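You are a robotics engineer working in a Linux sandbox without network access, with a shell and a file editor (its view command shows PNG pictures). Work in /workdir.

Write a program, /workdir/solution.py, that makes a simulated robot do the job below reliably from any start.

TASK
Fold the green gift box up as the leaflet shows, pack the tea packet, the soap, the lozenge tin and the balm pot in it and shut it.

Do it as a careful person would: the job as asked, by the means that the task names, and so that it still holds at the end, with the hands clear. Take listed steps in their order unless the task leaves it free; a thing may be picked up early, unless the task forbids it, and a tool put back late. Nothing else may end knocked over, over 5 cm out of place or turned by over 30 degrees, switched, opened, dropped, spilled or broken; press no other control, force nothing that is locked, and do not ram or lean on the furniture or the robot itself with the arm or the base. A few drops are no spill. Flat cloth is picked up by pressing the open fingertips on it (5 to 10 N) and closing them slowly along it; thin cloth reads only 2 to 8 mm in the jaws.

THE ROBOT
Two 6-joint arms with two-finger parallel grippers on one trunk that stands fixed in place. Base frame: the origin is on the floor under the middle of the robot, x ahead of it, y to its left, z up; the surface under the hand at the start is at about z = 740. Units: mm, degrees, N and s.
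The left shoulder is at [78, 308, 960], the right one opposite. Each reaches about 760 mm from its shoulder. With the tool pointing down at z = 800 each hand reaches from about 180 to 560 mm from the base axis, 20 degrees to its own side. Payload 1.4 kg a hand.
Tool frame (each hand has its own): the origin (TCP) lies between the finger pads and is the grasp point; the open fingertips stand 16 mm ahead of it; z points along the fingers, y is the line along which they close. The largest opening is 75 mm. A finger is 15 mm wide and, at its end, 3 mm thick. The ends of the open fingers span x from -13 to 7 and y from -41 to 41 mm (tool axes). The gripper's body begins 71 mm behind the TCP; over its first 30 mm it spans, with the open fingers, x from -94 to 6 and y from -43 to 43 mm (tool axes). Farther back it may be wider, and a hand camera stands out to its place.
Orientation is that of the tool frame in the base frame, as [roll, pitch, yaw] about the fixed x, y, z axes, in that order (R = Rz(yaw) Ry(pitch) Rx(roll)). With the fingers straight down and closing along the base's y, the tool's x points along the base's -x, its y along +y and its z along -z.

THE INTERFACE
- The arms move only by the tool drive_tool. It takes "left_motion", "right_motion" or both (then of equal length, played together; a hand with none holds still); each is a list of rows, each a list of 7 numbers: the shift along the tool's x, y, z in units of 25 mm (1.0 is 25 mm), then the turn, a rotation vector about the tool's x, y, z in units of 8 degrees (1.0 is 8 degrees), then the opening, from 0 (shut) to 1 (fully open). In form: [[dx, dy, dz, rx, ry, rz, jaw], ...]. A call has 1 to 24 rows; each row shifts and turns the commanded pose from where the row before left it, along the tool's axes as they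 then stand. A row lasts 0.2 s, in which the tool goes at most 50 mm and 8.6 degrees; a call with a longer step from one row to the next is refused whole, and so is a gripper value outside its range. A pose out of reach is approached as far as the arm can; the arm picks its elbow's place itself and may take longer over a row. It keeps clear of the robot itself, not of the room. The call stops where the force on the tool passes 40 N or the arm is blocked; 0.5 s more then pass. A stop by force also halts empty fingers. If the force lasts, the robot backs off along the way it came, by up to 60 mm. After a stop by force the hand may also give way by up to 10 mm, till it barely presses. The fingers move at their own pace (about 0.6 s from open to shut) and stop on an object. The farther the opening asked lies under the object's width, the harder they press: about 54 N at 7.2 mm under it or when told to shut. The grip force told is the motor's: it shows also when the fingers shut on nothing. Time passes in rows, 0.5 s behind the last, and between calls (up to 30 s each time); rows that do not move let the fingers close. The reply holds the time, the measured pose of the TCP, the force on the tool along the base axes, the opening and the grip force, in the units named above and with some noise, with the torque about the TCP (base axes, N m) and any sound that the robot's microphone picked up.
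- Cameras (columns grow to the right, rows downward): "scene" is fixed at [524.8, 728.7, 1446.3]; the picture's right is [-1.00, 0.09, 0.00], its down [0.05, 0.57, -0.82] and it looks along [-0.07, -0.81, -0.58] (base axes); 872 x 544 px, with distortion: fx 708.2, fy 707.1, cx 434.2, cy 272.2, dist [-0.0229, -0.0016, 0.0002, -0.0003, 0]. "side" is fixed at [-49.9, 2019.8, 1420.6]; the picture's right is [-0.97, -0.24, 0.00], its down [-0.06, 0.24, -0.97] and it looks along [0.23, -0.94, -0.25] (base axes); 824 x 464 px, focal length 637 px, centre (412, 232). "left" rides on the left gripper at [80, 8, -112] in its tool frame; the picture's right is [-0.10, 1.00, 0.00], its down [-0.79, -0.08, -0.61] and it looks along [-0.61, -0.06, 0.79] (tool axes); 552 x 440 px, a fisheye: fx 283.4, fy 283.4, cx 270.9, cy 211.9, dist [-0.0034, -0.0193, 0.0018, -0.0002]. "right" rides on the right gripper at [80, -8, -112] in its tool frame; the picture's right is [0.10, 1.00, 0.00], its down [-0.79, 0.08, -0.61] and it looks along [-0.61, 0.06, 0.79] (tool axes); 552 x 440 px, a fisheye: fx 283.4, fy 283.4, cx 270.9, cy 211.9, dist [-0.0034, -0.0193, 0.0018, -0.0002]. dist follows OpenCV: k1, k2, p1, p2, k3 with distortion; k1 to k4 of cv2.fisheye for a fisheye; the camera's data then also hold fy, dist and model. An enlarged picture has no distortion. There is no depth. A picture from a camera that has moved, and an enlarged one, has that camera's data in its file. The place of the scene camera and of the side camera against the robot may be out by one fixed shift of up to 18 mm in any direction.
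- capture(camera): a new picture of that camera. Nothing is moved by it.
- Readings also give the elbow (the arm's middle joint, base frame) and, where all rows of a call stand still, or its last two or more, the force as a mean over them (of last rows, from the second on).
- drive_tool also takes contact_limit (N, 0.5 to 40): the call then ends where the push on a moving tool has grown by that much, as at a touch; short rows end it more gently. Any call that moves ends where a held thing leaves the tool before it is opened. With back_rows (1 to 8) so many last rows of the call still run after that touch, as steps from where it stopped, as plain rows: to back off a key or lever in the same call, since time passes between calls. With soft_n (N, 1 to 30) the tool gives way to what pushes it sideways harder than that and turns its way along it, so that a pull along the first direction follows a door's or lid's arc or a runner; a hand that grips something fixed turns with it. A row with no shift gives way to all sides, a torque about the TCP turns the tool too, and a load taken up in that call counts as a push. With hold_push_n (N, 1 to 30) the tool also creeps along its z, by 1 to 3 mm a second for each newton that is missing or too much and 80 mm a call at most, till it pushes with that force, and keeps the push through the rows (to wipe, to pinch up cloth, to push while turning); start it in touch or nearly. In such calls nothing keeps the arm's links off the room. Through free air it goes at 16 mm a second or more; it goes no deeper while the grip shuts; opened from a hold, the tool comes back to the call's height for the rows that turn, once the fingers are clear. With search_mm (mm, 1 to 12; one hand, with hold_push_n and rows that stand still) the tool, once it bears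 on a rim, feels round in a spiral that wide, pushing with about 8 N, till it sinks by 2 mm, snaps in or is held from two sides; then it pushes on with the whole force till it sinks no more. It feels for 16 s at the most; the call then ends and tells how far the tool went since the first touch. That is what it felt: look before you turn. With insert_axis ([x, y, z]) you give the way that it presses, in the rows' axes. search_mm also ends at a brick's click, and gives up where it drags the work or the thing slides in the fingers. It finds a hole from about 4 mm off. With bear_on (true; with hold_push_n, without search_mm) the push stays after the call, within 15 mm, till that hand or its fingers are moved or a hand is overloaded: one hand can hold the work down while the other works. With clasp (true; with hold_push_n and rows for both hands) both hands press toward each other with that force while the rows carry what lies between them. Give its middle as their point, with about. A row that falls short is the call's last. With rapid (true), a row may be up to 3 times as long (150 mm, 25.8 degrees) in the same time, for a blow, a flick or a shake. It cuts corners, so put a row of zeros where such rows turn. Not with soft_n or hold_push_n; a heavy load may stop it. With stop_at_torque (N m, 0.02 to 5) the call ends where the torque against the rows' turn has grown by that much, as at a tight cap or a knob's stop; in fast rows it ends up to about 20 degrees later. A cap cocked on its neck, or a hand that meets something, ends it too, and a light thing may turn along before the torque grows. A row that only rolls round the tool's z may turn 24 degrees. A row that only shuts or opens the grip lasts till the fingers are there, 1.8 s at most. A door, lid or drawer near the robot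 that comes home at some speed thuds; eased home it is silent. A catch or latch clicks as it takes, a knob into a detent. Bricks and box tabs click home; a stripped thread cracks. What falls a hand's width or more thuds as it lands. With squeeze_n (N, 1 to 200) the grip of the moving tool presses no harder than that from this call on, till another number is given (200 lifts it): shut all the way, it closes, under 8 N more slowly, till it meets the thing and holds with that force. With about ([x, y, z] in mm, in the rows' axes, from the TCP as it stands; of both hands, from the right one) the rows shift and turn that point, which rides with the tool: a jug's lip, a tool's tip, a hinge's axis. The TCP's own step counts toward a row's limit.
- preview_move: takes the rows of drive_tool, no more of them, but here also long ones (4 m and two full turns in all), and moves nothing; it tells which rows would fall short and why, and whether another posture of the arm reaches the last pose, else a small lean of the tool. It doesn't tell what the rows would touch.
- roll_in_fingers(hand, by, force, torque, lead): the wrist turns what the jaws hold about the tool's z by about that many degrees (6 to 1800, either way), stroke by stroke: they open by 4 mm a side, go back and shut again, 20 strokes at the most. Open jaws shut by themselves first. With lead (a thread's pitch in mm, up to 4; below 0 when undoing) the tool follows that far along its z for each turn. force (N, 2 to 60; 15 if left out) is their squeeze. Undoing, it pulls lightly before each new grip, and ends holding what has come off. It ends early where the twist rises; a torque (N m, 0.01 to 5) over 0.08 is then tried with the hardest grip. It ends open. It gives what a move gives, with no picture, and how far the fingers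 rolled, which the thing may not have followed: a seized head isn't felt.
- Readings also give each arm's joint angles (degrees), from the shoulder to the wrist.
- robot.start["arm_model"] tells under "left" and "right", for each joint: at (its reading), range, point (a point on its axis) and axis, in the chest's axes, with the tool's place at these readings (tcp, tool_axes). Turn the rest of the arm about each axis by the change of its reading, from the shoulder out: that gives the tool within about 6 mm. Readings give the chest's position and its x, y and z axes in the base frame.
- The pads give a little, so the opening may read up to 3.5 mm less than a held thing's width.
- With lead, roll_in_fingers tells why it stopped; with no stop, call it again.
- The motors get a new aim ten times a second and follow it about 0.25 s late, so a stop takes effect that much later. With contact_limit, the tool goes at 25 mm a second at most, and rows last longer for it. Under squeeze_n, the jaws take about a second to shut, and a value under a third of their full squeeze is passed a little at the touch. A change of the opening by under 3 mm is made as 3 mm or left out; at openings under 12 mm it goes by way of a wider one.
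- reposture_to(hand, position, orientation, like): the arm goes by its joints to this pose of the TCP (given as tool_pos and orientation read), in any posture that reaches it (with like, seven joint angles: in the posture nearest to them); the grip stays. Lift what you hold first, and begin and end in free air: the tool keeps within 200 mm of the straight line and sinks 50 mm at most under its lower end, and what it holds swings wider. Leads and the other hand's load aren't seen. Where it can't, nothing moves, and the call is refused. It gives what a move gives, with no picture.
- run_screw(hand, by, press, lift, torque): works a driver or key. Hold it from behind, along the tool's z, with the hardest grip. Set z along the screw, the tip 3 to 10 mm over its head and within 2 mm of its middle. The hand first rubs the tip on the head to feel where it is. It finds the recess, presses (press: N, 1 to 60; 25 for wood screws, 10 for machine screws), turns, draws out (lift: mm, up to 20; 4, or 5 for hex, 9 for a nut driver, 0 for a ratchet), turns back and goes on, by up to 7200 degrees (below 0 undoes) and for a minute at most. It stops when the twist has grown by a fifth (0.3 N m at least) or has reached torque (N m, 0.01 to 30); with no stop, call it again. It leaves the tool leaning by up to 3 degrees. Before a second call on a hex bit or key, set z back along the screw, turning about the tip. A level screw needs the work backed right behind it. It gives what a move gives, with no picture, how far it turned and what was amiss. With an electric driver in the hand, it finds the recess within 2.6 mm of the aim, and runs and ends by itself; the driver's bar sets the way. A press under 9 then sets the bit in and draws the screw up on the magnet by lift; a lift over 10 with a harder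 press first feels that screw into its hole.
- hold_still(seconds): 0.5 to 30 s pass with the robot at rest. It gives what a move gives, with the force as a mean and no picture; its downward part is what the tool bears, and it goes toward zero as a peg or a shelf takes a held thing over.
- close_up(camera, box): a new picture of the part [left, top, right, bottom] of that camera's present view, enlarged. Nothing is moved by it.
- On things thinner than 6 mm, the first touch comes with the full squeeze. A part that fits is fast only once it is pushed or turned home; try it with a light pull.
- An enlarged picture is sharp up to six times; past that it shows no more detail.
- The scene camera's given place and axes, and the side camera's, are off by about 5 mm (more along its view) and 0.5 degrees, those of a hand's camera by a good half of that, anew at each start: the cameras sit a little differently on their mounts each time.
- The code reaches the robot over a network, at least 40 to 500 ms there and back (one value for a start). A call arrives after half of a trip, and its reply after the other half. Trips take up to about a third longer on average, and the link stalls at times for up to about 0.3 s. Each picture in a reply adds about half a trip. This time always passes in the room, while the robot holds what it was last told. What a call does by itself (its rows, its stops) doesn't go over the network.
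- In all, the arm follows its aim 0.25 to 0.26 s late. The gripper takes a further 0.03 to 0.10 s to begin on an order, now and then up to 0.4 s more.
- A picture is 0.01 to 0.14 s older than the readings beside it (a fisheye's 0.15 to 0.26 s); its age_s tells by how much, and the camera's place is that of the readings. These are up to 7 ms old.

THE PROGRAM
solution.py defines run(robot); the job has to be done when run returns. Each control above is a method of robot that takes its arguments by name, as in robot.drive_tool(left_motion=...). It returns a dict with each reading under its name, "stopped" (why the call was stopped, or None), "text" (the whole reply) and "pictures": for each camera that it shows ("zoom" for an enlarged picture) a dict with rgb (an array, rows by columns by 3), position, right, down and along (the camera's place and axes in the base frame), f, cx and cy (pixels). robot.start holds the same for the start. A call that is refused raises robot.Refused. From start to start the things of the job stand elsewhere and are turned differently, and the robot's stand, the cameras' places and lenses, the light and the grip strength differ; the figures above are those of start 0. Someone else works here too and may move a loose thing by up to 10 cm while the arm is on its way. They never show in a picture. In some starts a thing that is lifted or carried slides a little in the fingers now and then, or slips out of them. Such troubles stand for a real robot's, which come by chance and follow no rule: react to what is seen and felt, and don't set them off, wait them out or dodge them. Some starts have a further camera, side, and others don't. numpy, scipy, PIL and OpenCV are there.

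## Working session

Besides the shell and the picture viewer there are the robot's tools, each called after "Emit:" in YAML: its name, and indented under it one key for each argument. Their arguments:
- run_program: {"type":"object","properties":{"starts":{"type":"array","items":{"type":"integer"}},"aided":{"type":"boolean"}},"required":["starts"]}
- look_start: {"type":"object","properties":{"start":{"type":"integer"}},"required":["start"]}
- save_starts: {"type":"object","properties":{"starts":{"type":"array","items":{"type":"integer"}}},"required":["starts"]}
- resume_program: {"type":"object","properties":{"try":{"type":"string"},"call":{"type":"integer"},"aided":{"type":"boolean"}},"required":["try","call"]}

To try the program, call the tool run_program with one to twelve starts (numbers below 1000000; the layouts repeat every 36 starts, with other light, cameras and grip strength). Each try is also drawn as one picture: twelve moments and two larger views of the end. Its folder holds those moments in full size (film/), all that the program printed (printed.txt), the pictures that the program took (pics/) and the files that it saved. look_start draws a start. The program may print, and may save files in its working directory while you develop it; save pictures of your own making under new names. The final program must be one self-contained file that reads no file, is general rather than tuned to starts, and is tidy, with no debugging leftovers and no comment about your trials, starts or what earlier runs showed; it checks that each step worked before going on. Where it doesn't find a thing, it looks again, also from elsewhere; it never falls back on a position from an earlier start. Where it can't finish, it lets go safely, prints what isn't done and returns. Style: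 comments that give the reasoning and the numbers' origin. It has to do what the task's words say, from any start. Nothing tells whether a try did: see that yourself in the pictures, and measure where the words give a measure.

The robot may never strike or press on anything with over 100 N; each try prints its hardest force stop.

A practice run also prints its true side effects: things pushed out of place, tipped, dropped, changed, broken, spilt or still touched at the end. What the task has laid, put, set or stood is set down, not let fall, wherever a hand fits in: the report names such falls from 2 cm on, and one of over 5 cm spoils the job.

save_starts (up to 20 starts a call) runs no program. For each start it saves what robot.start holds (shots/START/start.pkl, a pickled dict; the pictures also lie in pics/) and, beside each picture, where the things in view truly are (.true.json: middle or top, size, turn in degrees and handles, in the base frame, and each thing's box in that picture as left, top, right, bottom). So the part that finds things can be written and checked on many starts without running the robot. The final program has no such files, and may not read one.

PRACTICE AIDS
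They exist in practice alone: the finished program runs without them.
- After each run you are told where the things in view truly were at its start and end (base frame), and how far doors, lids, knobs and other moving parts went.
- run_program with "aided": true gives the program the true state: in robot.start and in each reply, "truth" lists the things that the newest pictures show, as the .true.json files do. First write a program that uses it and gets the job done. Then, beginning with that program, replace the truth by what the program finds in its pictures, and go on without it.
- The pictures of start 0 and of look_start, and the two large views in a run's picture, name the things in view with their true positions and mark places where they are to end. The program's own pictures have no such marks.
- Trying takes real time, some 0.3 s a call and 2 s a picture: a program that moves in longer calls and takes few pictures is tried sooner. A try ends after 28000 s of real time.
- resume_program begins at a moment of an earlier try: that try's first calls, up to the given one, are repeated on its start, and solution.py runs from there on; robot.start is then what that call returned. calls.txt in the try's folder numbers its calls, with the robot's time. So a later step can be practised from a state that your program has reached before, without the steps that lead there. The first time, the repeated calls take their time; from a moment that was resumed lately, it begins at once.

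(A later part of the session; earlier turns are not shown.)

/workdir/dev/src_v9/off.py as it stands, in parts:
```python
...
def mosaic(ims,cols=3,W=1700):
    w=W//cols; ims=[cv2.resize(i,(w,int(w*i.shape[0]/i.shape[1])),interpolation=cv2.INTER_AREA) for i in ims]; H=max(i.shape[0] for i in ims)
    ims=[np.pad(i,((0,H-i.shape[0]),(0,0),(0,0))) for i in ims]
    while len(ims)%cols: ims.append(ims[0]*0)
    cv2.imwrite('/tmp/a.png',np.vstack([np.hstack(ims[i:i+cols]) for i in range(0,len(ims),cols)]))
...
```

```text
truly, parts that move: green gift box right front ear turns from 90 (shut) to 0 (open) degrees: -0 at the start, -14.2 to 161.8 on the way, 89.6 at the end; green gift box front wall turns from 90 (shut) to 0 (open) degrees: -0 at the start, -0.1 to 100.2 on the way, 89.5 at the end; green gift box wall top turns from 90 (shut) to 0 (open) degrees: -0 at the start, -0 to 95.1 on the way, 82.6 at the end; green gift box inner wall turns from 90 (shut) to 0 (open) degrees: -0 at the start, -0.1 to 108.5 on the way, 96.5 at the end; green gift box right side turns from 90 (shut) to 0 (open) degrees: 0 at the start, 0 to 142.7 on the way, 89.8 at the end; green gift box left front ear turns from 90 (shut) to 0 (open) degrees: -0 at the start, -12.8 to 161.4 on the way, 89.6 at the end; green gift box left side turns from 90 (shut) to 0 (open) degrees: 0 at the start, 0 to 144.2 on the way, 89.6 at the end; green gift box right back ear turns from 90 (shut) to 0 (open) degrees: 0 at the start, -14.2 to 158.5 on the way, 89.5 at the end
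Trying again: the soap is not between the fingers
The box is folded, packed and shut.

start 103: the program ran to its end; ended at 1018 s after 699 calls; force stops 0; side effects: none; picture: runs/082_start103/film.png
truly, at the start (base frame, mm): green gift box middle [472.0, -175.0, 741.0], turned -145.0 degrees; tea packet middle [427.0, 82.0, 758.0], turned -62.0 degrees; green gift box inside top [473.0, -176.0, 742.0], turned -145.0 degrees; soap middle [386.0, 168.0, 758.0], turned -62.0 degrees; lozenge tin middle [461.0, 205.0, 757.0], turned -62.0 degrees; balm pot middle [503.0, 119.0, 757.0], turned -64.0 degrees; goods board middle [444.0, 143.0, 744.0], turned -64.0 degrees; green gift box right front ear middle [324.0, -154.0, 741.0], turned to -0.0 degrees (shut 90.0, open 0.0); green gift box inner wall middle [384.0, -49.0, 741.0], turned to -0.0 degrees (shut 90.0, open 0.0); green gift box wall top middle [400.0, -70.0, 741.0], turned to -0.0 degrees (shut 90.0, open 0.0); green gift box front wall middle [415.0, -93.0, 741.0], turned to -0.0 degrees (shut 90.0, open 0.0); green gift box right side middle [382.0, -238.0, 741.0], turned to 0.0 degrees (shut 90.0, open 0.0); green gift box left front ear middle [505.0, -28.0, 741.0], turned to -0.0 degrees (shut 90.0, open 0.0); yellow t-shirt middle [655.0, 249.0, 774.0], its own corners (two of the hem, then the upper outer ends) [[594.0, 240.0, 742.0], [651.0, 251.0, 741.0], [698.0, 159.0, 741.0], [605.0, 314.0, 741.0]], the middle of its top edge [739.0, 243.0, 742.0], 19% lying open; green gift box left side middle [563.0, -111.0, 741.0], turned to 0.0 degrees (shut 90.0, open 0.0); green gift box right back ear middle [439.0, -319.0, 741.0], turned to 0.0 degrees (shut 90.0, open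 0.0)
truly, at the end (base frame, mm): green gift box middle [377.0, -58.0, 741.0], turned -177.0 degrees; tea packet middle [353.0, -89.0, 752.0], turned 4.0 degrees; green gift box inside top [377.0, -59.0, 742.0], turned -177.0 degrees; soap middle [416.0, -30.0, 752.0], turned 2.0 degrees; lozenge tin middle [342.0, -33.0, 751.0], turned 3.0 degrees; balm pot middle [418.0, -86.0, 752.0], turned -45.0 degrees; goods board middle [445.0, 149.0, 744.0], turned -65.0 degrees; green gift box right back ear middle [322.0, -134.0, 765.0], turned to 89.4 degrees (shut 90.0, open 0.0); green gift box back wall middle [382.0, -134.0, 766.0], turned to 87.6 degrees (shut 90.0, open 0.0); green gift box left back ear middle [441.0, -127.0, 765.0], turned to 89.5 degrees (shut 90.0, open 0.0); green gift box wall top middle [373.0, 15.0, 790.0], turned to 86.7 degrees (shut 90.0, open 0.0); green gift box right lid wing middle [297.0, -66.0, 769.0], turned to 96.4 degrees (shut 90.0, open 0.0); green gift box right front ear middle [316.0, 12.0, 765.0], turned to 89.6 degrees (shut 90.0, open 0.0); green gift box lid middle [378.0, -64.0, 787.0], turned to 94.3 degrees (shut 90.0, open 0.0); green gift box front wall middle [373.0, 18.0, 766.0], turned to 89.4 degrees (shut 90.0, open 0.0); green gift box right side middle [291.0, -63.0, 766.0], turned to 90.0 degrees (shut 90.0, open 0.0)
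truly, parts that move: green gift box right front ear turns from 90 (shut) to 0 (open) degrees: -0 at the start, -16.7 to 158.9 on the way, 89.6 at the end; green gift box inner wall turns from 90 (shut) to 0 (open) degrees: -0 at the start, -0.2 to 101.2 on the way, 92.5 at the end; green gift box wall top turns from 90 (shut) to 0 (open) degrees: -0 at the start, -0 to 107.1 on the way, 86.7 at the end; green gift box front wall turns from 90 (shut) to 0 (open) degrees: -0 at the start, -0.1 to 91.4 on the way, 89.4 at the end; green gift box right side turns from 90 (shut) to 0 (open) degrees: 0 at the start, 0 to 143.3 on the way, 90 at the end; green gift box left front ear turns from 90 (shut) to 0 (open) degrees: -0 at the start, -16.6 to 161.6 on the way, 89.6 at the end; green gift box left side turns from 90 (shut) to 0 (open) degrees: 0 at the start, -0.1 to 145.7 on the way, 91.3 at the end; green gift box right back ear turns from 90 (shut) to 0 (open) degrees: 0 at the start, -16.7 to 157.6 on the way, 89.4 at the end
The box is folded, packed and shut.

start 105: the program ran to its end; ended at 1009 s after 628 calls; force stops 1, the hardest at 40 N; side effects: none; picture: runs/082_start105/film.png
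truly, at the start (base frame, mm): green gift box middle [418.0, -226.0, 741.0], turned 172.0 degrees; tea packet middle [380.0, 35.0, 758.0], turned -89.0 degrees; green gift box inside top [418.0, -227.0, 742.0], turned 172.0 degrees; soap middle [382.0, 131.0, 758.0], turned -89.0 degrees; lozenge tin middle [466.0, 129.0, 757.0], turned -89.0 degrees; balm pot middle [464.0, 33.0, 757.0], turned -91.0 degrees; green gift box right side middle [308.0, -211.0, 741.0], turned to 0.0 degrees (shut 90.0, open 0.0); green gift box right front ear middle [323.0, -110.0, 741.0], turned to -0.0 degrees (shut 90.0, open 0.0); green gift box right back ear middle [295.0, -309.0, 741.0], turned to 0.0 degrees (shut 90.0, open 0.0); green gift box front wall middle [432.0, -127.0, 741.0], turned to -0.0 degrees (shut 90.0, open 0.0); green gift box wall top middle [436.0, -100.0, 741.0], turned to -0.0 degrees (shut 90.0, open 0.0); green gift box inner wall middle [439.0, -73.0, 741.0], turned to -0.0 degrees (shut 90.0, open 0.0); green gift box back wall middle [404.0, -325.0, 741.0], turned to -0.0 degrees (shut 90.0, open 0.0); green gift box right lid wing middle [291.0, -409.0, 741.0], turned to 0.0 degrees (shut 90.0, open 0.0); green gift box left side middle [528.0, -241.0, 741.0], turned to 0.0 degrees (shut 90.0, open 0.0); green gift box left front ear middle [541.0, -140.0, 741.0], turned to -0.0 degrees (shut 90.0, open 0.0)
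truly, at the end (base frame, mm): green gift box middle [395.0, -148.0, 741.0], turned -177.0 degrees; tea packet middle [371.0, -181.0, 752.0], turned -177.0 degrees; green gift box inside top [395.0, -149.0, 742.0], turned -177.0 degrees; soap middle [428.0, -124.0, 752.0], turned -176.0 degrees; lozenge tin middle [354.0, -124.0, 751.0], turned 3.0 degrees; balm pot middle [437.0, -179.0, 752.0], turned -120.0 degrees; green gift box right back ear middle [340.0, -224.0, 766.0], turned to 90.5 degrees (shut 90.0, open 0.0); green gift box back wall middle [399.0, -224.0, 766.0], turned to 87.6 degrees (shut 90.0, open 0.0); green gift box left back ear middle [459.0, -217.0, 766.0], turned to 90.4 degrees (shut 90.0, open 0.0); green gift box right lid wing middle [315.0, -156.0, 769.0], turned to 96.9 degrees (shut 90.0, open 0.0); green gift box right side middle [309.0, -153.0, 766.0], turned to 89.6 degrees (shut 90.0, open 0.0); green gift box lid middle [395.0, -154.0, 788.0], turned to 93.8 degrees (shut 90.0, open 0.0); goods board middle [423.0, 82.0, 744.0], turned -91.0 degrees; green gift box left lid wing middle [476.0, -147.0, 769.0], turned to 95.7 degrees (shut 90.0, open 0.0); green gift box left side middle [481.0, -143.0, 766.0], turned to 89.6 degrees (shut 90.0, open 0.0); green gift box right front ear middle [334.0, -78.0, 766.0], turned to 89.6 degrees (shut 90.0, open 0.0)
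truly, parts that move: green gift box right side turns from 90 (shut) to 0 (open) degrees: 0 at the start, 0 to 143.5 on the way, 89.6 at the end; green gift box right front ear turns from 90 (shut) to 0 (open) degrees: -0 at the start, -17.3 to 159.4 on the way, 89.6 at the end; green gift box right back ear turns from 90 (shut) to 0 (open) degrees: 0 at the start, -17.2 to 159.8 on the way, 90.5 at the end; green gift box front wall turns from 90 (shut) to 0 (open) degrees: -0 at the start, -0.1 to 90.6 on the way, 89.4 at the end; green gift box wall top turns from 90 (shut) to 0 (open) degrees: -0 at the start, -0 to 103.5 on the way, 84 at the end; green gift box inner wall turns from 90 (shut) to 0 (open) degrees: -0 at the start, -0 to 107.8 on the way, 95.2 at the end; green gift box back wall turns from 90 (shut) to 0 (open) degrees: -0 at the start, -0.3 to 90.5 on the way, 87.6 at the end; green gift box right lid wing turns from 90 (shut) to 0 (open) degrees: 0 at the start, 0 to 172 on the way, 96.9 at the end
Trying again: stopped in row 10 (right hand): the force on the tool passed its limit at 40 N (the readings are from after the stop); the commanded pose is now the measured one
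The box is folded, packed and shut.

start 106: the program ran to its end; ended at 1173 s after 799 calls; force stops 0; side effects: none; picture: runs/082_start106/film.png
truly, at the start (base frame, mm): green gift box middle [506.0, -247.0, 741.0], turned -175.0 degrees; tea packet middle [448.0, 42.0, 758.0], turned -84.0 degrees; green gift box inside top [506.0, -248.0, 742.0], turned -175.0 degrees; soap middle [441.0, 138.0, 758.0], turned -84.0 degrees; lozenge tin middle [525.0, 144.0, 757.0], turned -84.0 degrees; balm pot middle [532.0, 48.0, 757.0], turned -86.0 degrees; green gift box right front ear middle [388.0, -154.0, 741.0], turned to -0.0 degrees (shut 90.0, open 0.0); green gift box right side middle [396.0, -256.0, 741.0], turned to 0.0 degrees (shut 90.0, open 0.0); green gift box front wall middle [498.0, -147.0, 741.0], turned to -0.0 degrees (shut 90.0, open 0.0); green gift box wall top middle [496.0, -120.0, 741.0], turned to -0.0 degrees (shut 90.0, open 0.0); green gift box inner wall middle [493.0, -93.0, 741.0], turned to -0.0 degrees (shut 90.0, open 0.0); green gift box right back ear middle [405.0, -355.0, 741.0], turned to 0.0 degrees (shut 90.0, open 0.0); green gift box back wall middle [515.0, -346.0, 741.0], turned to -0.0 degrees (shut 90.0, open 0.0); green gift box left front ear middle [608.0, -136.0, 741.0], turned to -0.0 degrees (shut 90.0, open 0.0); green gift box left side middle [617.0, -237.0, 741.0], turned to 0.0 degrees (shut 90.0, open 0.0); goods board middle [487.0, 93.0, 744.0], turned -86.0 degrees
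truly, at the end (base frame, mm): green gift box middle [409.0, -100.0, 741.0], turned -176.0 degrees; tea packet middle [383.0, -134.0, 752.0], turned -175.0 degrees; green gift box inside top [409.0, -101.0, 742.0], turned -176.0 degrees; soap middle [442.0, -72.0, 752.0], turned 4.0 degrees; lozenge tin middle [370.0, -75.0, 751.0], turned 4.0 degrees; balm pot middle [451.0, -132.0, 752.0], turned -123.0 degrees; green gift box right back ear middle [355.0, -177.0, 765.0], turned to 89.7 degrees (shut 90.0, open 0.0); green gift box back wall middle [415.0, -176.0, 766.0], turned to 87.6 degrees (shut 90.0, open 0.0); green gift box right lid wing middle [329.0, -109.0, 769.0], turned to 95.8 degrees (shut 90.0, open 0.0); green gift box right side middle [323.0, -106.0, 766.0], turned to 89.9 degrees (shut 90.0, open 0.0); green gift box left back ear middle [474.0, -168.0, 765.0], turned to 89.7 degrees (shut 90.0, open 0.0); green gift box lid middle [409.0, -106.0, 787.0], turned to 94.2 degrees (shut 90.0, open 0.0); goods board middle [486.0, 92.0, 744.0], turned -86.0 degrees; green gift box left lid wing middle [489.0, -98.0, 769.0], turned to 95.5 degrees (shut 90.0, open 0.0); green gift box wall top middle [404.0, -27.0, 790.0], turned to 93.4 degrees (shut 90.0, open 0.0); green gift box right front ear middle [347.0, -31.0, 765.0], turned to 89.6 degrees (shut 90.0, open 0.0)
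truly, parts that move: green gift box right front ear turns from 90 (shut) to 0 (open) degrees: -0 at the start, -12.2 to 160.9 on the way, 89.6 at the end; green gift box right side turns from 90 (shut) to 0 (open) degrees: 0 at the start, 0 to 141.7 on the way, 89.9 at the end; green gift box front wall turns from 90 (shut) to 0 (open) degrees: -0 at the start, -0.1 to 93.4 on the way, 89.4 at the end; green gift box wall top turns from 90 (shut) to 0 (open) degrees: -0 at the start, -0 to 101.9 on the way, 93.4 at the end; green gift box inner wall turns from 90 (shut) to 0 (open) degrees: -0 at the start, -0 to 108.7 on the way, 85.9 at the end; green gift box right back ear turns from 90 (shut) to 0 (open) degrees: 0 at the start, -12.2 to 158.6 on the way, 89.7 at the end; green gift box back wall turns from 90 (shut) to 0 (open) degrees: -0 at the start, -0.3 to 90.5 on the way, 87.6 at the end; green gift box left front ear turns from 90 (shut) to 0 (open) degrees: -0 at the start, -18.5 to 160.6 on the way, 89.6 at the end
Trying again: a hand fell short of its way
The box is folded, packed and shut.

start 107: the program ran to its end; ended at 1081 s after 655 calls; force stops 0; side effects: none; picture: runs/082_start107/film.png
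truly, at the start (base frame, mm): green gift box middle [424.0, -231.0, 741.0], turned -174.0 degrees; tea packet middle [407.0, 21.0, 758.0], turned -89.0 degrees; green gift box inside top [424.0, -232.0, 742.0], turned -174.0 degrees; soap middle [408.0, 117.0, 758.0], turned -89.0 degrees; lozenge tin middle [492.0, 116.0, 757.0], turned -89.0 degrees; balm pot middle [491.0, 20.0, 757.0], turned -91.0 degrees; green gift box front wall middle [413.0, -131.0, 741.0], turned to -0.0 degrees (shut 90.0, open 0.0); green gift box right front ear middle [303.0, -141.0, 741.0], turned to -0.0 degrees (shut 90.0, open 0.0); green gift box wall top middle [410.0, -104.0, 741.0], turned to -0.0 degrees (shut 90.0, open 0.0); green gift box right side middle [314.0, -243.0, 741.0], turned to 0.0 degrees (shut 90.0, open 0.0); green gift box inner wall middle [407.0, -78.0, 741.0], turned to -0.0 degrees (shut 90.0, open 0.0); green gift box left front ear middle [523.0, -118.0, 741.0], turned to -0.0 degrees (shut 90.0, open 0.0); green gift box left side middle [534.0, -219.0, 741.0], turned to 0.0 degrees (shut 90.0, open 0.0); green gift box right back ear middle [325.0, -341.0, 741.0], turned to 0.0 degrees (shut 90.0, open 0.0); green gift box back wall middle [435.0, -330.0, 741.0], turned to -0.0 degrees (shut 90.0, open 0.0); green gift box left back ear middle [544.0, -318.0, 741.0], turned to 0.0 degrees (shut 90.0, open 0.0)
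truly, at the end (base frame, mm): green gift box middle [399.0, -141.0, 741.0], turned -180.0 degrees; tea packet middle [371.0, -173.0, 752.0], turned 180.0 degrees; green gift box inside top [399.0, -143.0, 742.0], turned -180.0 degrees; soap middle [432.0, -118.0, 752.0], turned -180.0 degrees; lozenge tin middle [360.0, -114.0, 751.0], turned -1.0 degrees; balm pot middle [437.0, -175.0, 752.0], turned -131.0 degrees; green gift box right back ear middle [339.0, -214.0, 765.0], turned to 89.4 degrees (shut 90.0, open 0.0); green gift box back wall middle [399.0, -218.0, 766.0], turned to 87.6 degrees (shut 90.0, open 0.0); green gift box left back ear middle [459.0, -214.0, 766.0], turned to 89.4 degrees (shut 90.0, open 0.0); green gift box lid middle [399.0, -148.0, 787.0], turned to 94.7 degrees (shut 90.0, open 0.0); green gift box right lid wing middle [319.0, -145.0, 768.0], turned to 96.7 degrees (shut 90.0, open 0.0); green gift box right side middle [312.0, -141.0, 766.0], turned to 89.6 degrees (shut 90.0, open 0.0); green gift box left lid wing middle [479.0, -145.0, 768.0], turned to 95.8 degrees (shut 90.0, open 0.0); green gift box left side middle [485.0, -141.0, 766.0], turned to 89.6 degrees (shut 90.0, open 0.0); goods board middle [449.0, 68.0, 744.0], turned -91.0 degrees; green gift box wall top middle [399.0, -68.0, 790.0], turned to 84.7 degrees (shut 90.0, open 0.0)
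truly, parts that move: green gift box front wall turns from 90 (shut) to 0 (open) degrees: -0 at the start, -0.1 to 93.3 on the way, 89.4 at the end; green gift box right front ear turns from 90 (shut) to 0 (open) degrees: -0 at the start, -17.9 to 160 on the way, 89.6 at the end; green gift box wall top turns from 90 (shut) to 0 (open) degrees: -0 at the start, -0.7 to 104.9 on the way, 84.7 at the end; green gift box right side turns from 90 (shut) to 0 (open) degrees: 0 at the start, 0 to 145.2 on the way, 89.6 at the end; green gift box inner wall turns from 90 (shut) to 0 (open) degrees: -0 at the start, -0 to 108.5 on the way, 94.5 at the end; green gift box left front ear turns from 90 (shut) to 0 (open) degrees: -0 at the start, -14.4 to 158.7 on the way, 89.6 at the end; green gift box left side turns from 90 (shut) to 0 (open) degrees: 0 at the start, 0 to 145 on the way, 89.6 at the end; green gift box right back ear turns from 90 (shut) to 0 (open) degrees: 0 at the start, -17.9 to 158.2 on the way, 89.4 at the end
Trying again: stopped in row 11 (right hand): the arm was blocked (hand on something outside); the commanded pose is now the measured one
The box is folded, packed and shut.

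start 108: the program ran to its end; ended at 1038 s after 645 calls; force stops 1, the hardest at 40 N; side effects: none; picture: runs/082_start108/film.png
truly, at the start (base frame, mm): green gift box middle [407.0, -266.0, 741.0], turned -169.0 degrees; tea packet middle [459.0, 7.0, 758.0], turned -89.0 degrees; green gift box inside top [408.0, -267.0, 742.0], turned -169.0 degrees; soap middle [462.0, 103.0, 758.0], turned -89.0 degrees; lozenge tin middle [546.0, 100.0, 757.0], turned -89.0 degrees; balm pot middle [543.0, 4.0, 757.0], turned -91.0 degrees; green gift box right front ear middle [280.0, -186.0, 741.0], turned to -0.0 degrees (shut 90.0, open 0.0); green gift box right side middle [299.0, -286.0, 741.0], turned to -0.0 degrees (shut 90.0, open 0.0); green gift box front wall middle [389.0, -168.0, 741.0], turned to -0.0 degrees (shut 90.0, open 0.0); green gift box wall top middle [384.0, -141.0, 741.0], turned to -0.0 degrees (shut 90.0, open 0.0); green gift box inner wall middle [379.0, -115.0, 741.0], turned to -0.0 degrees (shut 90.0, open 0.0); green gift box right back ear middle [317.0, -384.0, 741.0], turned to 0.0 degrees (shut 90.0, open 0.0); green gift box left front ear middle [497.0, -145.0, 741.0], turned to -0.0 degrees (shut 90.0, open 0.0); green gift box back wall middle [426.0, -364.0, 741.0], turned to -0.0 degrees (shut 90.0, open 0.0); green gift box left side middle [516.0, -246.0, 741.0], turned to 0.0 degrees (shut 90.0, open 0.0); green gift box left back ear middle [534.0, -343.0, 741.0], turned to 0.0 degrees (shut 90.0, open 0.0)
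truly, at the end (base frame, mm): green gift box middle [391.0, -154.0, 741.0], turned 178.0 degrees; tea packet middle [362.0, -185.0, 752.0], turned 178.0 degrees; green gift box inside top [391.0, -155.0, 742.0], turned 178.0 degrees; soap middle [429.0, -132.0, 752.0], turned 178.0 degrees; lozenge tin middle [355.0, -128.0, 751.0], turned -3.0 degrees; balm pot middle [428.0, -190.0, 752.0], turned -136.0 degrees; green gift box right back ear middle [329.0, -224.0, 765.0], turned to 90.2 degrees (shut 90.0, open 0.0); green gift box back wall middle [388.0, -230.0, 766.0], turned to 87.6 degrees (shut 90.0, open 0.0); green gift box left back ear middle [448.0, -228.0, 765.0], turned to 91.1 degrees (shut 90.0, open 0.0); green gift box lid middle [391.0, -160.0, 788.0], turned to 93.9 degrees (shut 90.0, open 0.0); green gift box right lid wing middle [311.0, -155.0, 769.0], turned to 96.6 degrees (shut 90.0, open 0.0); green gift box right side middle [305.0, -151.0, 766.0], turned to 89.9 degrees (shut 90.0, open 0.0); green gift box left lid wing middle [471.0, -160.0, 769.0], turned to 95.9 degrees (shut 90.0, open 0.0); green gift box left side middle [477.0, -157.0, 766.0], turned to 91.5 degrees (shut 90.0, open 0.0); green gift box wall top middle [393.0, -81.0, 790.0], turned to 82.7 degrees (shut 90.0, open 0.0); green gift box right front ear middle [336.0, -79.0, 765.0], turned to 89.6 degrees (shut 90.0, open 0.0)
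truly, parts that move: green gift box right front ear turns from 90 (shut) to 0 (open) degrees: -0 at the start, -3.6 to 161.9 on the way, 89.6 at the end; green gift box right side turns from 90 (shut) to 0 (open) degrees: -0 at the start, -0 to 137.5 on the way, 89.9 at the end; green gift box front wall turns from 90 (shut) to 0 (open) degrees: -0 at the start, -0.1 to 103.6 on the way, 89.5 at the end; green gift box wall top turns from 90 (shut) to 0 (open) degrees: -0 at the start, -0 to 103.7 on the way, 82.7 at the end; green gift box inner wall turns from 90 (shut) to 0 (open) degrees: -0 at the start, -0 to 108.9 on the way, 96.4 at the end; green gift box right back ear turns from 90 (shut) to 0 (open) degrees: 0 at the start, -3.6 to 159.7 on the way, 90.2 at the end; green gift box left front ear turns from 90 (shut) to 0 (open) degrees: -0 at the start, -20.3 to 161.2 on the way, 89.6 at the end; green gift box back wall turns from 90 (shut) to 0 (open) degrees: -0 at the start, -0.2 to 90.5 on the way, 87.6 at the end
Trying again: stopped in row 1 (right hand): the force on the tool passed its limit at 40 N (the readings are from after the stop); the commanded pose is now the measured one
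The box is folded, packed and shut.

start 109: the program ran to its end; ended at 946 s after 616 calls; force stops 0; side effects: none; picture: runs/082_start109/film.png
truly, at the start (base frame, mm): green gift box middle [489.0, -212.0, 741.0], turned -163.0 degrees; tea packet middle [388.0, 76.0, 758.0], turned -92.0 degrees; green gift box inside top [490.0, -213.0, 742.0], turned -163.0 degrees; soap middle [395.0, 172.0, 758.0], turned -92.0 degrees; lozenge tin middle [478.0, 166.0, 757.0], turned -92.0 degrees; balm pot middle [472.0, 70.0, 757.0], turned -94.0 degrees; green gift box right front ear middle [354.0, -148.0, 741.0], turned to -0.0 degrees (shut 90.0, open 0.0); green gift box right side middle [384.0, -245.0, 741.0], turned to 0.0 degrees (shut 90.0, open 0.0); green gift box wall top middle [451.0, -91.0, 741.0], turned to -0.0 degrees (shut 90.0, open 0.0); green gift box inner wall middle [443.0, -65.0, 741.0], turned to -0.0 degrees (shut 90.0, open 0.0); green gift box front wall middle [460.0, -116.0, 741.0], turned to -0.0 degrees (shut 90.0, open 0.0); goods board middle [433.0, 121.0, 744.0], turned -94.0 degrees; green gift box right back ear middle [414.0, -340.0, 741.0], turned to 0.0 degrees (shut 90.0, open 0.0); green gift box left front ear middle [564.0, -82.0, 741.0], turned to -0.0 degrees (shut 90.0, open 0.0); green gift box back wall middle [519.0, -307.0, 741.0], turned to -0.0 degrees (shut 90.0, open 0.0); green gift box left side middle [595.0, -179.0, 741.0], turned to 0.0 degrees (shut 90.0, open 0.0)
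truly, at the end (base frame, mm): green gift box middle [402.0, -163.0, 741.0], turned -177.0 degrees; tea packet middle [377.0, -196.0, 752.0], turned -177.0 degrees; green gift box inside top [402.0, -164.0, 742.0], turned -177.0 degrees; soap middle [438.0, -137.0, 752.0], turned -177.0 degrees; lozenge tin middle [362.0, -138.0, 751.0], turned 3.0 degrees; balm pot middle [446.0, -193.0, 752.0], turned -138.0 degrees; green gift box right back ear middle [347.0, -239.0, 766.0], turned to 90.2 degrees (shut 90.0, open 0.0); green gift box back wall middle [407.0, -239.0, 766.0], turned to 87.9 degrees (shut 90.0, open 0.0); green gift box left back ear middle [466.0, -232.0, 766.0], turned to 90.2 degrees (shut 90.0, open 0.0); green gift box right lid wing middle [322.0, -171.0, 768.0], turned to 95.5 degrees (shut 90.0, open 0.0); green gift box right side middle [316.0, -168.0, 766.0], turned to 89.6 degrees (shut 90.0, open 0.0); green gift box lid middle [402.0, -169.0, 787.0], turned to 94.6 degrees (shut 90.0, open 0.0); goods board middle [433.0, 121.0, 744.0], turned -94.0 degrees; green gift box left lid wing middle [482.0, -162.0, 768.0], turned to 96.2 degrees (shut 90.0, open 0.0); green gift box left side middle [488.0, -158.0, 766.0], turned to 89.6 degrees (shut 90.0, open 0.0); green gift box right front ear middle [341.0, -93.0, 766.0], turned to 89.6 degrees (shut 90.0, open 0.0)
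truly, parts that move: green gift box right front ear turns from 90 (shut) to 0 (open) degrees: -0 at the start, -11.7 to 161.9 on the way, 89.6 at the end; green gift box right side turns from 90 (shut) to 0 (open) degrees: 0 at the start, 0 to 141.5 on the way, 89.6 at the end; green gift box wall top turns from 90 (shut) to 0 (open) degrees: -0 at the start, -0 to 99.5 on the way, 83.9 at the end; green gift box inner wall turns from 90 (shut) to 0 (open) degrees: -0 at the start, -0.1 to 108.3 on the way, 95.2 at the end; green gift box front wall turns from 90 (shut) to 0 (open) degrees: -0 at the start, -0.1 to 103.1 on the way, 89.5 at the end; green gift box right back ear turns from 90 (shut) to 0 (open) degrees: 0 at the start, -11.7 to 160.2 on the way, 90.2 at the end; green gift box left front ear turns from 90 (shut) to 0 (open) degrees: -0 at the start, -13.1 to 160.1 on the way, 89.6 at the end; green gift box back wall turns from 90 (shut) to 0 (open) degrees: -0 at the start, -0.2 to 90.6 on the way, 87.9 at the end
The box is folded, packed and shut.

start 110: the program ran to its end; ended at 1079 s after 674 calls; force stops 0; side effects: none; picture: runs/082_start110/film.png
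truly, at the start (base frame, mm): green gift box middle [470.0, -248.0, 741.0], turned 151.0 degrees; tea packet middle [397.0, 56.0, 758.0], turned -82.0 degrees; green gift box inside top [469.0, -250.0, 742.0], turned 151.0 degrees; soap middle [387.0, 151.0, 758.0], turned -82.0 degrees; lozenge tin middle [471.0, 160.0, 757.0], turned -82.0 degrees; balm pot middle [481.0, 64.0, 757.0], turned -84.0 degrees; goods board middle [434.0, 108.0, 744.0], turned -84.0 degrees; green gift box right side middle [373.0, -195.0, 741.0], turned to 0.0 degrees (shut 90.0, open 0.0); green gift box right back ear middle [326.0, -282.0, 741.0], turned to 0.0 degrees (shut 90.0, open 0.0); green gift box right front ear middle [423.0, -106.0, 741.0], turned to -0.0 degrees (shut 90.0, open 0.0); green gift box right lid wing middle [286.0, -374.0, 741.0], turned to 0.0 degrees (shut 90.0, open 0.0); green gift box back wall middle [422.0, -336.0, 741.0], turned to -0.0 degrees (shut 90.0, open 0.0); green gift box front wall middle [518.0, -161.0, 741.0], turned to -0.0 degrees (shut 90.0, open 0.0); green gift box wall top middle [531.0, -137.0, 741.0], turned to -0.0 degrees (shut 90.0, open 0.0); green gift box inner wall middle [544.0, -113.0, 741.0], turned to -0.0 degrees (shut 90.0, open 0.0); green gift box lid middle [376.0, -420.0, 741.0], turned to -0.0 degrees (shut 90.0, open 0.0)
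truly, at the end (base frame, mm): green gift box middle [423.0, -136.0, 741.0], turned -178.0 degrees; tea packet middle [401.0, -169.0, 752.0], turned -178.0 degrees; green gift box inside top [423.0, -138.0, 742.0], turned -178.0 degrees; soap middle [462.0, -111.0, 752.0], turned -178.0 degrees; lozenge tin middle [385.0, -111.0, 751.0], turned 2.0 degrees; balm pot middle [464.0, -167.0, 752.0], turned -117.0 degrees; green gift box right back ear middle [366.0, -212.0, 765.0], turned to 89.5 degrees (shut 90.0, open 0.0); green gift box back wall middle [426.0, -213.0, 766.0], turned to 87.7 degrees (shut 90.0, open 0.0); green gift box left back ear middle [486.0, -207.0, 766.0], turned to 89.5 degrees (shut 90.0, open 0.0); green gift box right lid wing middle [343.0, -143.0, 768.0], turned to 96.6 degrees (shut 90.0, open 0.0); green gift box right side middle [337.0, -140.0, 766.0], turned to 89.7 degrees (shut 90.0, open 0.0); green gift box lid middle [423.0, -143.0, 787.0], turned to 94.9 degrees (shut 90.0, open 0.0); goods board middle [434.0, 108.0, 744.0], turned -84.0 degrees; yellow t-shirt middle [617.0, 220.0, 774.0], its own corners (two of the hem, then the upper outer ends) [[556.0, 212.0, 742.0], [613.0, 223.0, 741.0], [659.0, 131.0, 741.0], [566.0, 286.0, 741.0]], the middle of its top edge [701.0, 214.0, 742.0], 19% lying open; green gift box left lid wing middle [503.0, -137.0, 768.0], turned to 96.0 degrees (shut 90.0, open 0.0); green gift box left side middle [509.0, -133.0, 766.0], turned to 89.6 degrees (shut 90.0, open 0.0)
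truly, parts that move: green gift box right side turns from 90 (shut) to 0 (open) degrees: 0 at the start, 0 to 146.8 on the way, 89.7 at the end; green gift box right back ear turns from 90 (shut) to 0 (open) degrees: 0 at the start, -20.4 to 159.8 on the way, 89.5 at the end; green gift box right front ear turns from 90 (shut) to 0 (open) degrees: -0 at the start, -20 to 158 on the way, 89.6 at the end; green gift box right lid wing turns from 90 (shut) to 0 (open) degrees: 0 at the start, 0 to 172 on the way, 96.6 at the end; green gift box back wall turns from 90 (shut) to 0 (open) degrees: -0 at the start, -0.8 to 90.5 on the way, 87.7 at the end; green gift box front wall turns from 90 (shut) to 0 (open) degrees: -0 at the start, -0.1 to 90.5 on the way, 89.5 at the end; green gift box wall top turns from 90 (shut) to 0 (open) degrees: -0 at the start, -0 to 103 on the way, 83.7 at the end; green gift box inner wall turns from 90 (shut) to 0 (open) degrees: -0 at the start, -0.1 to 108.7 on the way, 95.5 at the end
The box is folded, packed and shut.

start 111: the program ran to its end; ended at 1381 s after 779 calls; force stops 0; side effects: none; picture: runs/082_start111/film.png
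truly, at the start (base frame, mm): green gift box middle [521.0, -255.0, 741.0], turned 159.0 degrees; tea packet middle [426.0, 81.0, 758.0], turned -106.0 degrees; green gift box inside top [520.0, -256.0, 742.0], turned 159.0 degrees; soap middle [456.0, 172.0, 758.0], turned -106.0 degrees; lozenge tin middle [536.0, 146.0, 757.0], turned -106.0 degrees; balm pot middle [506.0, 55.0, 757.0], turned -108.0 degrees; green gift box right side middle [417.0, -215.0, 741.0], turned to 0.0 degrees (shut 90.0, open 0.0); green gift box right front ear middle [454.0, -120.0, 741.0], turned to -0.0 degrees (shut 90.0, open 0.0); green gift box right back ear middle [382.0, -307.0, 741.0], turned to 0.0 degrees (shut 90.0, open 0.0); green gift box front wall middle [557.0, -161.0, 741.0], turned to -0.0 degrees (shut 90.0, open 0.0); green gift box wall top middle [567.0, -136.0, 741.0], turned to -0.0 degrees (shut 90.0, open 0.0); green gift box inner wall middle [576.0, -111.0, 741.0], turned to -0.0 degrees (shut 90.0, open 0.0); green gift box right lid wing middle [355.0, -403.0, 741.0], turned to 0.0 degrees (shut 90.0, open 0.0); green gift box back wall middle [484.0, -348.0, 741.0], turned to -0.0 degrees (shut 90.0, open 0.0); goods board middle [481.0, 113.0, 744.0], turned -108.0 degrees; green gift box lid middle [450.0, -437.0, 741.0], turned to 0.0 degrees (shut 90.0, open 0.0)
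truly, at the end (base frame, mm): green gift box middle [424.0, -98.0, 741.0], turned -180.0 degrees; tea packet middle [394.0, -131.0, 752.0], turned -180.0 degrees; green gift box inside top [424.0, -100.0, 742.0], turned -180.0 degrees; lozenge tin middle [390.0, -72.0, 751.0], turned 0.0 degrees; balm pot middle [460.0, -134.0, 752.0], turned -141.0 degrees; green gift box right back ear middle [364.0, -171.0, 766.0], turned to 89.5 degrees (shut 90.0, open 0.0); green gift box back wall middle [424.0, -174.0, 766.0], turned to 88.7 degrees (shut 90.0, open 0.0); goods board middle [481.0, 113.0, 744.0], turned -108.0 degrees; green gift box left back ear middle [484.0, -171.0, 766.0], turned to 89.8 degrees (shut 90.0, open 0.0); green gift box right lid wing middle [344.0, -101.0, 768.0], turned to 98.1 degrees (shut 90.0, open 0.0); green gift box right side middle [337.0, -98.0, 766.0], turned to 89.5 degrees (shut 90.0, open 0.0); green gift box lid middle [424.0, -104.0, 787.0], turned to 93.8 degrees (shut 90.0, open 0.0); green gift box right front ear middle [366.0, -25.0, 766.0], turned to 89.6 degrees (shut 90.0, open 0.0); green gift box wall top middle [424.0, -25.0, 790.0], turned to 84.3 degrees (shut 90.0, open 0.0); green gift box front wall middle [424.0, -22.0, 766.0], turned to 89.5 degrees (shut 90.0, open 0.0); green gift box left lid wing middle [504.0, -101.0, 768.0], turned to 97.0 degrees (shut 90.0, open 0.0)
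truly, parts that move: green gift box right side turns from 90 (shut) to 0 (open) degrees: 0 at the start, 0 to 143.4 on the way, 89.5 at the end; green gift box right front ear turns from 90 (shut) to 0 (open) degrees: -0 at the start, -17.1 to 158.4 on the way, 89.6 at the end; green gift box right back ear turns from 90 (shut) to 0 (open) degrees: 0 at the start, -17 to 161.1 on the way, 89.5 at the end; green gift box front wall turns from 90 (shut) to 0 (open) degrees: -0 at the start, -0.1 to 107.1 on the way, 89.5 at the end; green gift box wall top turns from 90 (shut) to 0 (open) degrees: -0 at the start, -0 to 96.1 on the way, 84.3 at the end; green gift box inner wall turns from 90 (shut) to 0 (open) degrees: -0 at the start, -0.1 to 108.6 on the way, 95.4 at the end; green gift box right lid wing turns from 90 (shut) to 0 (open) degrees: 0 at the start, 0 to 172 on the way, 98.1 at the end; green gift box back wall turns from 90 (shut) to 0 (open) degrees: -0 at the start, -0.4 to 90.5 on the way, 88.7 at the end
Trying again: a hand fell short of its way
The box is folded, packed and shut.

start 112: the program ran to its end; ended at 998 s after 614 calls; force stops 0; side effects: none; picture: runs/082_start112/film.png
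truly, at the start (base frame, mm): green gift box middle [470.0, -253.0, 741.0], turned 168.0 degrees; tea packet middle [423.0, 41.0, 758.0], turned -90.0 degrees; green gift box inside top [469.0, -254.0, 742.0], turned 168.0 degrees; soap middle [426.0, 137.0, 758.0], turned -90.0 degrees; lozenge tin middle [509.0, 135.0, 757.0], turned -90.0 degrees; balm pot middle [507.0, 39.0, 757.0], turned -92.0 degrees; green gift box right side middle [361.0, -230.0, 741.0], turned to 0.0 degrees (shut 90.0, open 0.0); green gift box right front ear middle [382.0, -130.0, 741.0], turned to -0.0 degrees (shut 90.0, open 0.0); green gift box right back ear middle [341.0, -327.0, 741.0], turned to 0.0 degrees (shut 90.0, open 0.0); goods board middle [466.0, 88.0, 744.0], turned -92.0 degrees; green gift box front wall middle [490.0, -155.0, 741.0], turned to -0.0 degrees (shut 90.0, open 0.0); green gift box wall top middle [495.0, -128.0, 741.0], turned to -0.0 degrees (shut 90.0, open 0.0); green gift box inner wall middle [501.0, -102.0, 741.0], turned to -0.0 degrees (shut 90.0, open 0.0); green gift box back wall middle [449.0, -350.0, 741.0], turned to -0.0 degrees (shut 90.0, open 0.0); green gift box right lid wing middle [330.0, -427.0, 741.0], turned to 0.0 degrees (shut 90.0, open 0.0); green gift box left side middle [578.0, -275.0, 741.0], turned to 0.0 degrees (shut 90.0, open 0.0)
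truly, at the end (base frame, mm): green gift box middle [391.0, -152.0, 741.0], turned 178.0 degrees; tea packet middle [361.0, -182.0, 752.0], turned 178.0 degrees; green gift box inside top [391.0, -154.0, 742.0], turned 178.0 degrees; soap middle [432.0, -130.0, 752.0], turned 178.0 degrees; lozenge tin middle [356.0, -122.0, 751.0], turned -2.0 degrees; balm pot middle [430.0, -187.0, 752.0], turned -131.0 degrees; green gift box right back ear middle [329.0, -223.0, 765.0], turned to 89.5 degrees (shut 90.0, open 0.0); green gift box back wall middle [388.0, -229.0, 766.0], turned to 87.7 degrees (shut 90.0, open 0.0); green gift box left back ear middle [448.0, -227.0, 765.0], turned to 89.5 degrees (shut 90.0, open 0.0); green gift box lid middle [391.0, -158.0, 787.0], turned to 94.9 degrees (shut 90.0, open 0.0); green gift box right lid wing middle [311.0, -153.0, 768.0], turned to 96.5 degrees (shut 90.0, open 0.0); green gift box right side middle [304.0, -149.0, 766.0], turned to 89.6 degrees (shut 90.0, open 0.0); green gift box left lid wing middle [471.0, -159.0, 768.0], turned to 96.1 degrees (shut 90.0, open 0.0); green gift box left side middle [477.0, -155.0, 766.0], turned to 89.6 degrees (shut 90.0, open 0.0); goods board middle [466.0, 88.0, 744.0], turned -92.0 degrees; green gift box wall top middle [393.0, -79.0, 790.0], turned to 84.1 degrees (shut 90.0, open 0.0)
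truly, parts that move: green gift box right side turns from 90 (shut) to 0 (open) degrees: 0 at the start, 0 to 144.7 on the way, 89.6 at the end; green gift box right front ear turns from 90 (shut) to 0 (open) degrees: -0 at the start, -20.5 to 158.6 on the way, 89.6 at the end; green gift box right back ear turns from 90 (shut) to 0 (open) degrees: 0 at the start, -20.4 to 159.7 on the way, 89.5 at the end; green gift box front wall turns from 90 (shut) to 0 (open) degrees: -0 at the start, -0.1 to 104.8 on the way, 89.5 at the end; green gift box wall top turns from 90 (shut) to 0 (open) degrees: -0 at the start, -0 to 99.2 on the way, 84.1 at the end; green gift box inner wall turns from 90 (shut) to 0 (open) degrees: -0 at the start, -0 to 108.5 on the way, 95.6 at the end; green gift box back wall turns from 90 (shut) to 0 (open) degrees: -0 at the start, -0.3 to 90.5 on the way, 87.7 at the end; green gift box right lid wing turns from 90 (shut) to 0 (open) degrees: 0 at the start, 0 to 172 on the way, 96.5 at the end
The box is folded, packed and shut.
```

```bash
cd /workdir; ls runs/082_start111 runs/082_start111/film; ls runs/082_start111/pics | wc -l; cat runs/082_start111/printed.txt | cut -c1-300
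```

```text
runs/082_start111:
calls.txt
film
film.png
pics
printed.txt
solution.py

runs/082_start111/film:
00_0s.png
01_42s.png
02_78s.png
03_128s.png
04_211s.png
05_298s.png
06_483s.png
07_640s.png
08_794s.png
09_980s.png
10_1147s.png
11_1381s.png
356
Trying again: a hand fell short of its way
The box is folded, packed and shut.
```

View /workdir/runs/082_start111/film.png

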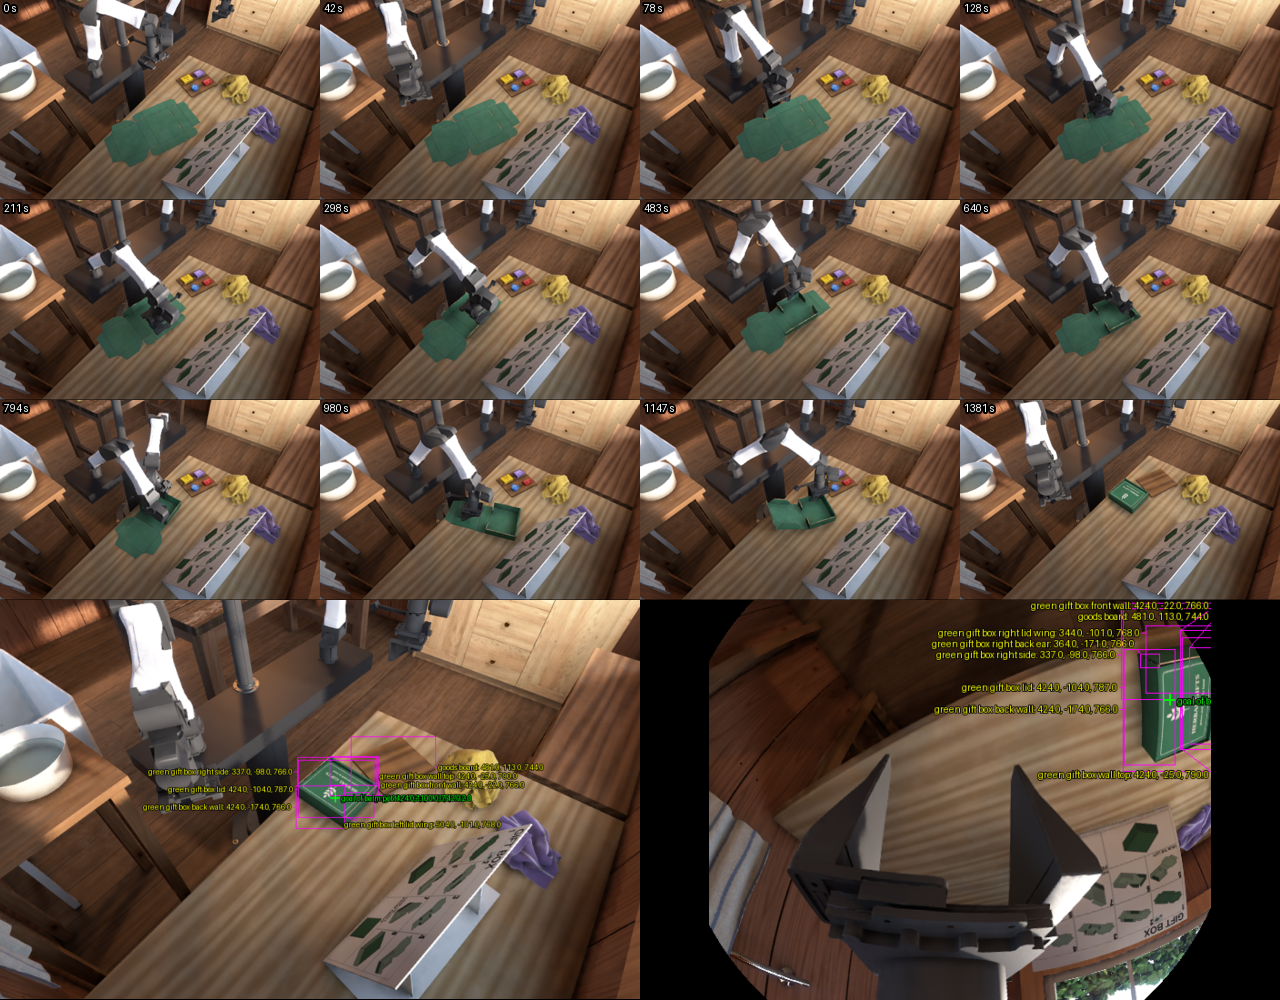

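```bash
cd /workdir/runs/082_start111/pics; ls | grep -v json | tail -14 | tr '\n' ' '; cd /workdir/src; python3 - <<'E'
from off import *
f=sorted(glob.glob('/workdir/runs/082_start111/pics/*.png')+glob.glob('/workdir/runs/082_start111/pics/*.jpg'))[-6:]
mosaic([cv2.imread(x) for x in f],3,1300)
E
```

```text
768_left.png 775_left.png 776_left.png 777_zoom.png 781_right.png 782_zoom.png 787_right.png 793_right.png 802_right.png 803_right.png 804_zoom.png 814_left.png 838_left.png 839_zoom.png 
```

View /tmp/a.png

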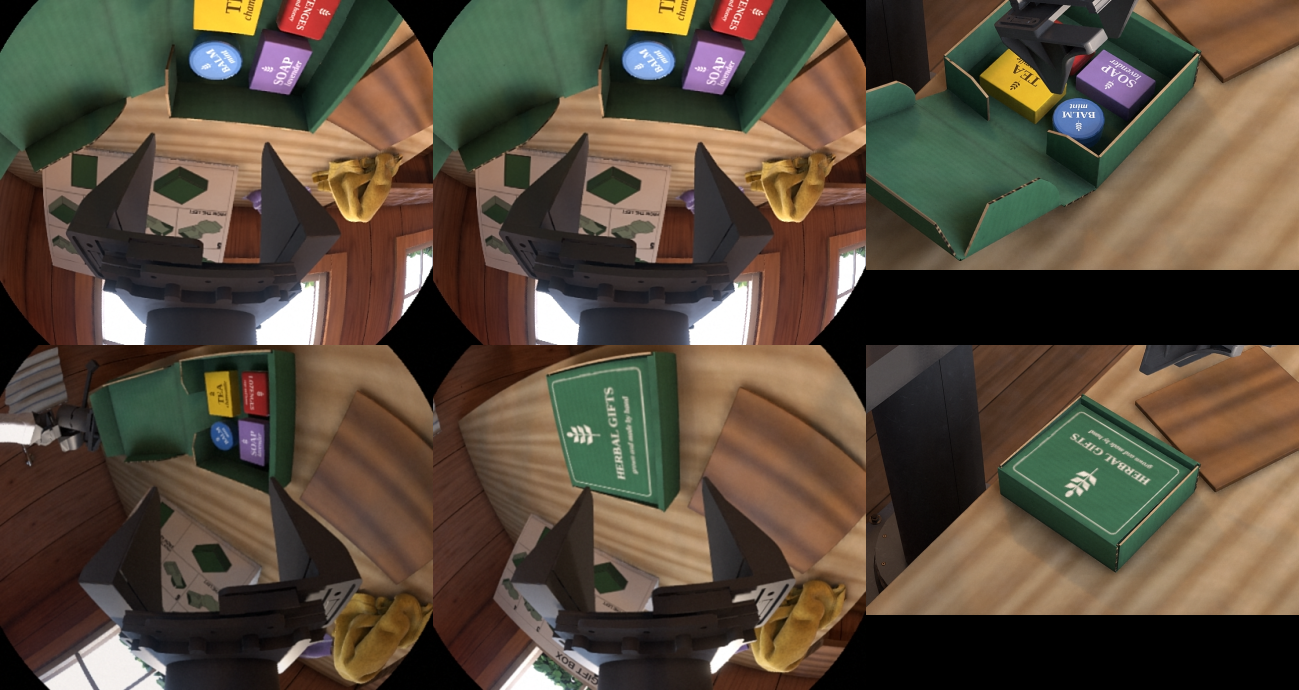

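```bash
cd /workdir/src; cat > t24.py <<'E'
# last zoom of each start of a run
from off import *
ims=[]
for d in sorted(glob.glob(f'/workdir/runs/{sys.argv[1]}_start*'),key=lambda d:int(d.split('start')[-1])):
    f=sorted(glob.glob(d+'/pics/*zoom.png'),key=lambda f:int(os.path.basename(f).split('_')[0]))
    for k in (-2,-1):
        im=cv2.imread(f[k]); cv2.putText(im,d.split('start')[-1],(10,70),0,2.5,(0,255,255),5); ims.append(im)
mosaic(ims,6,1740)
E
python3 t24.py 082
```

```text
(no output)
```

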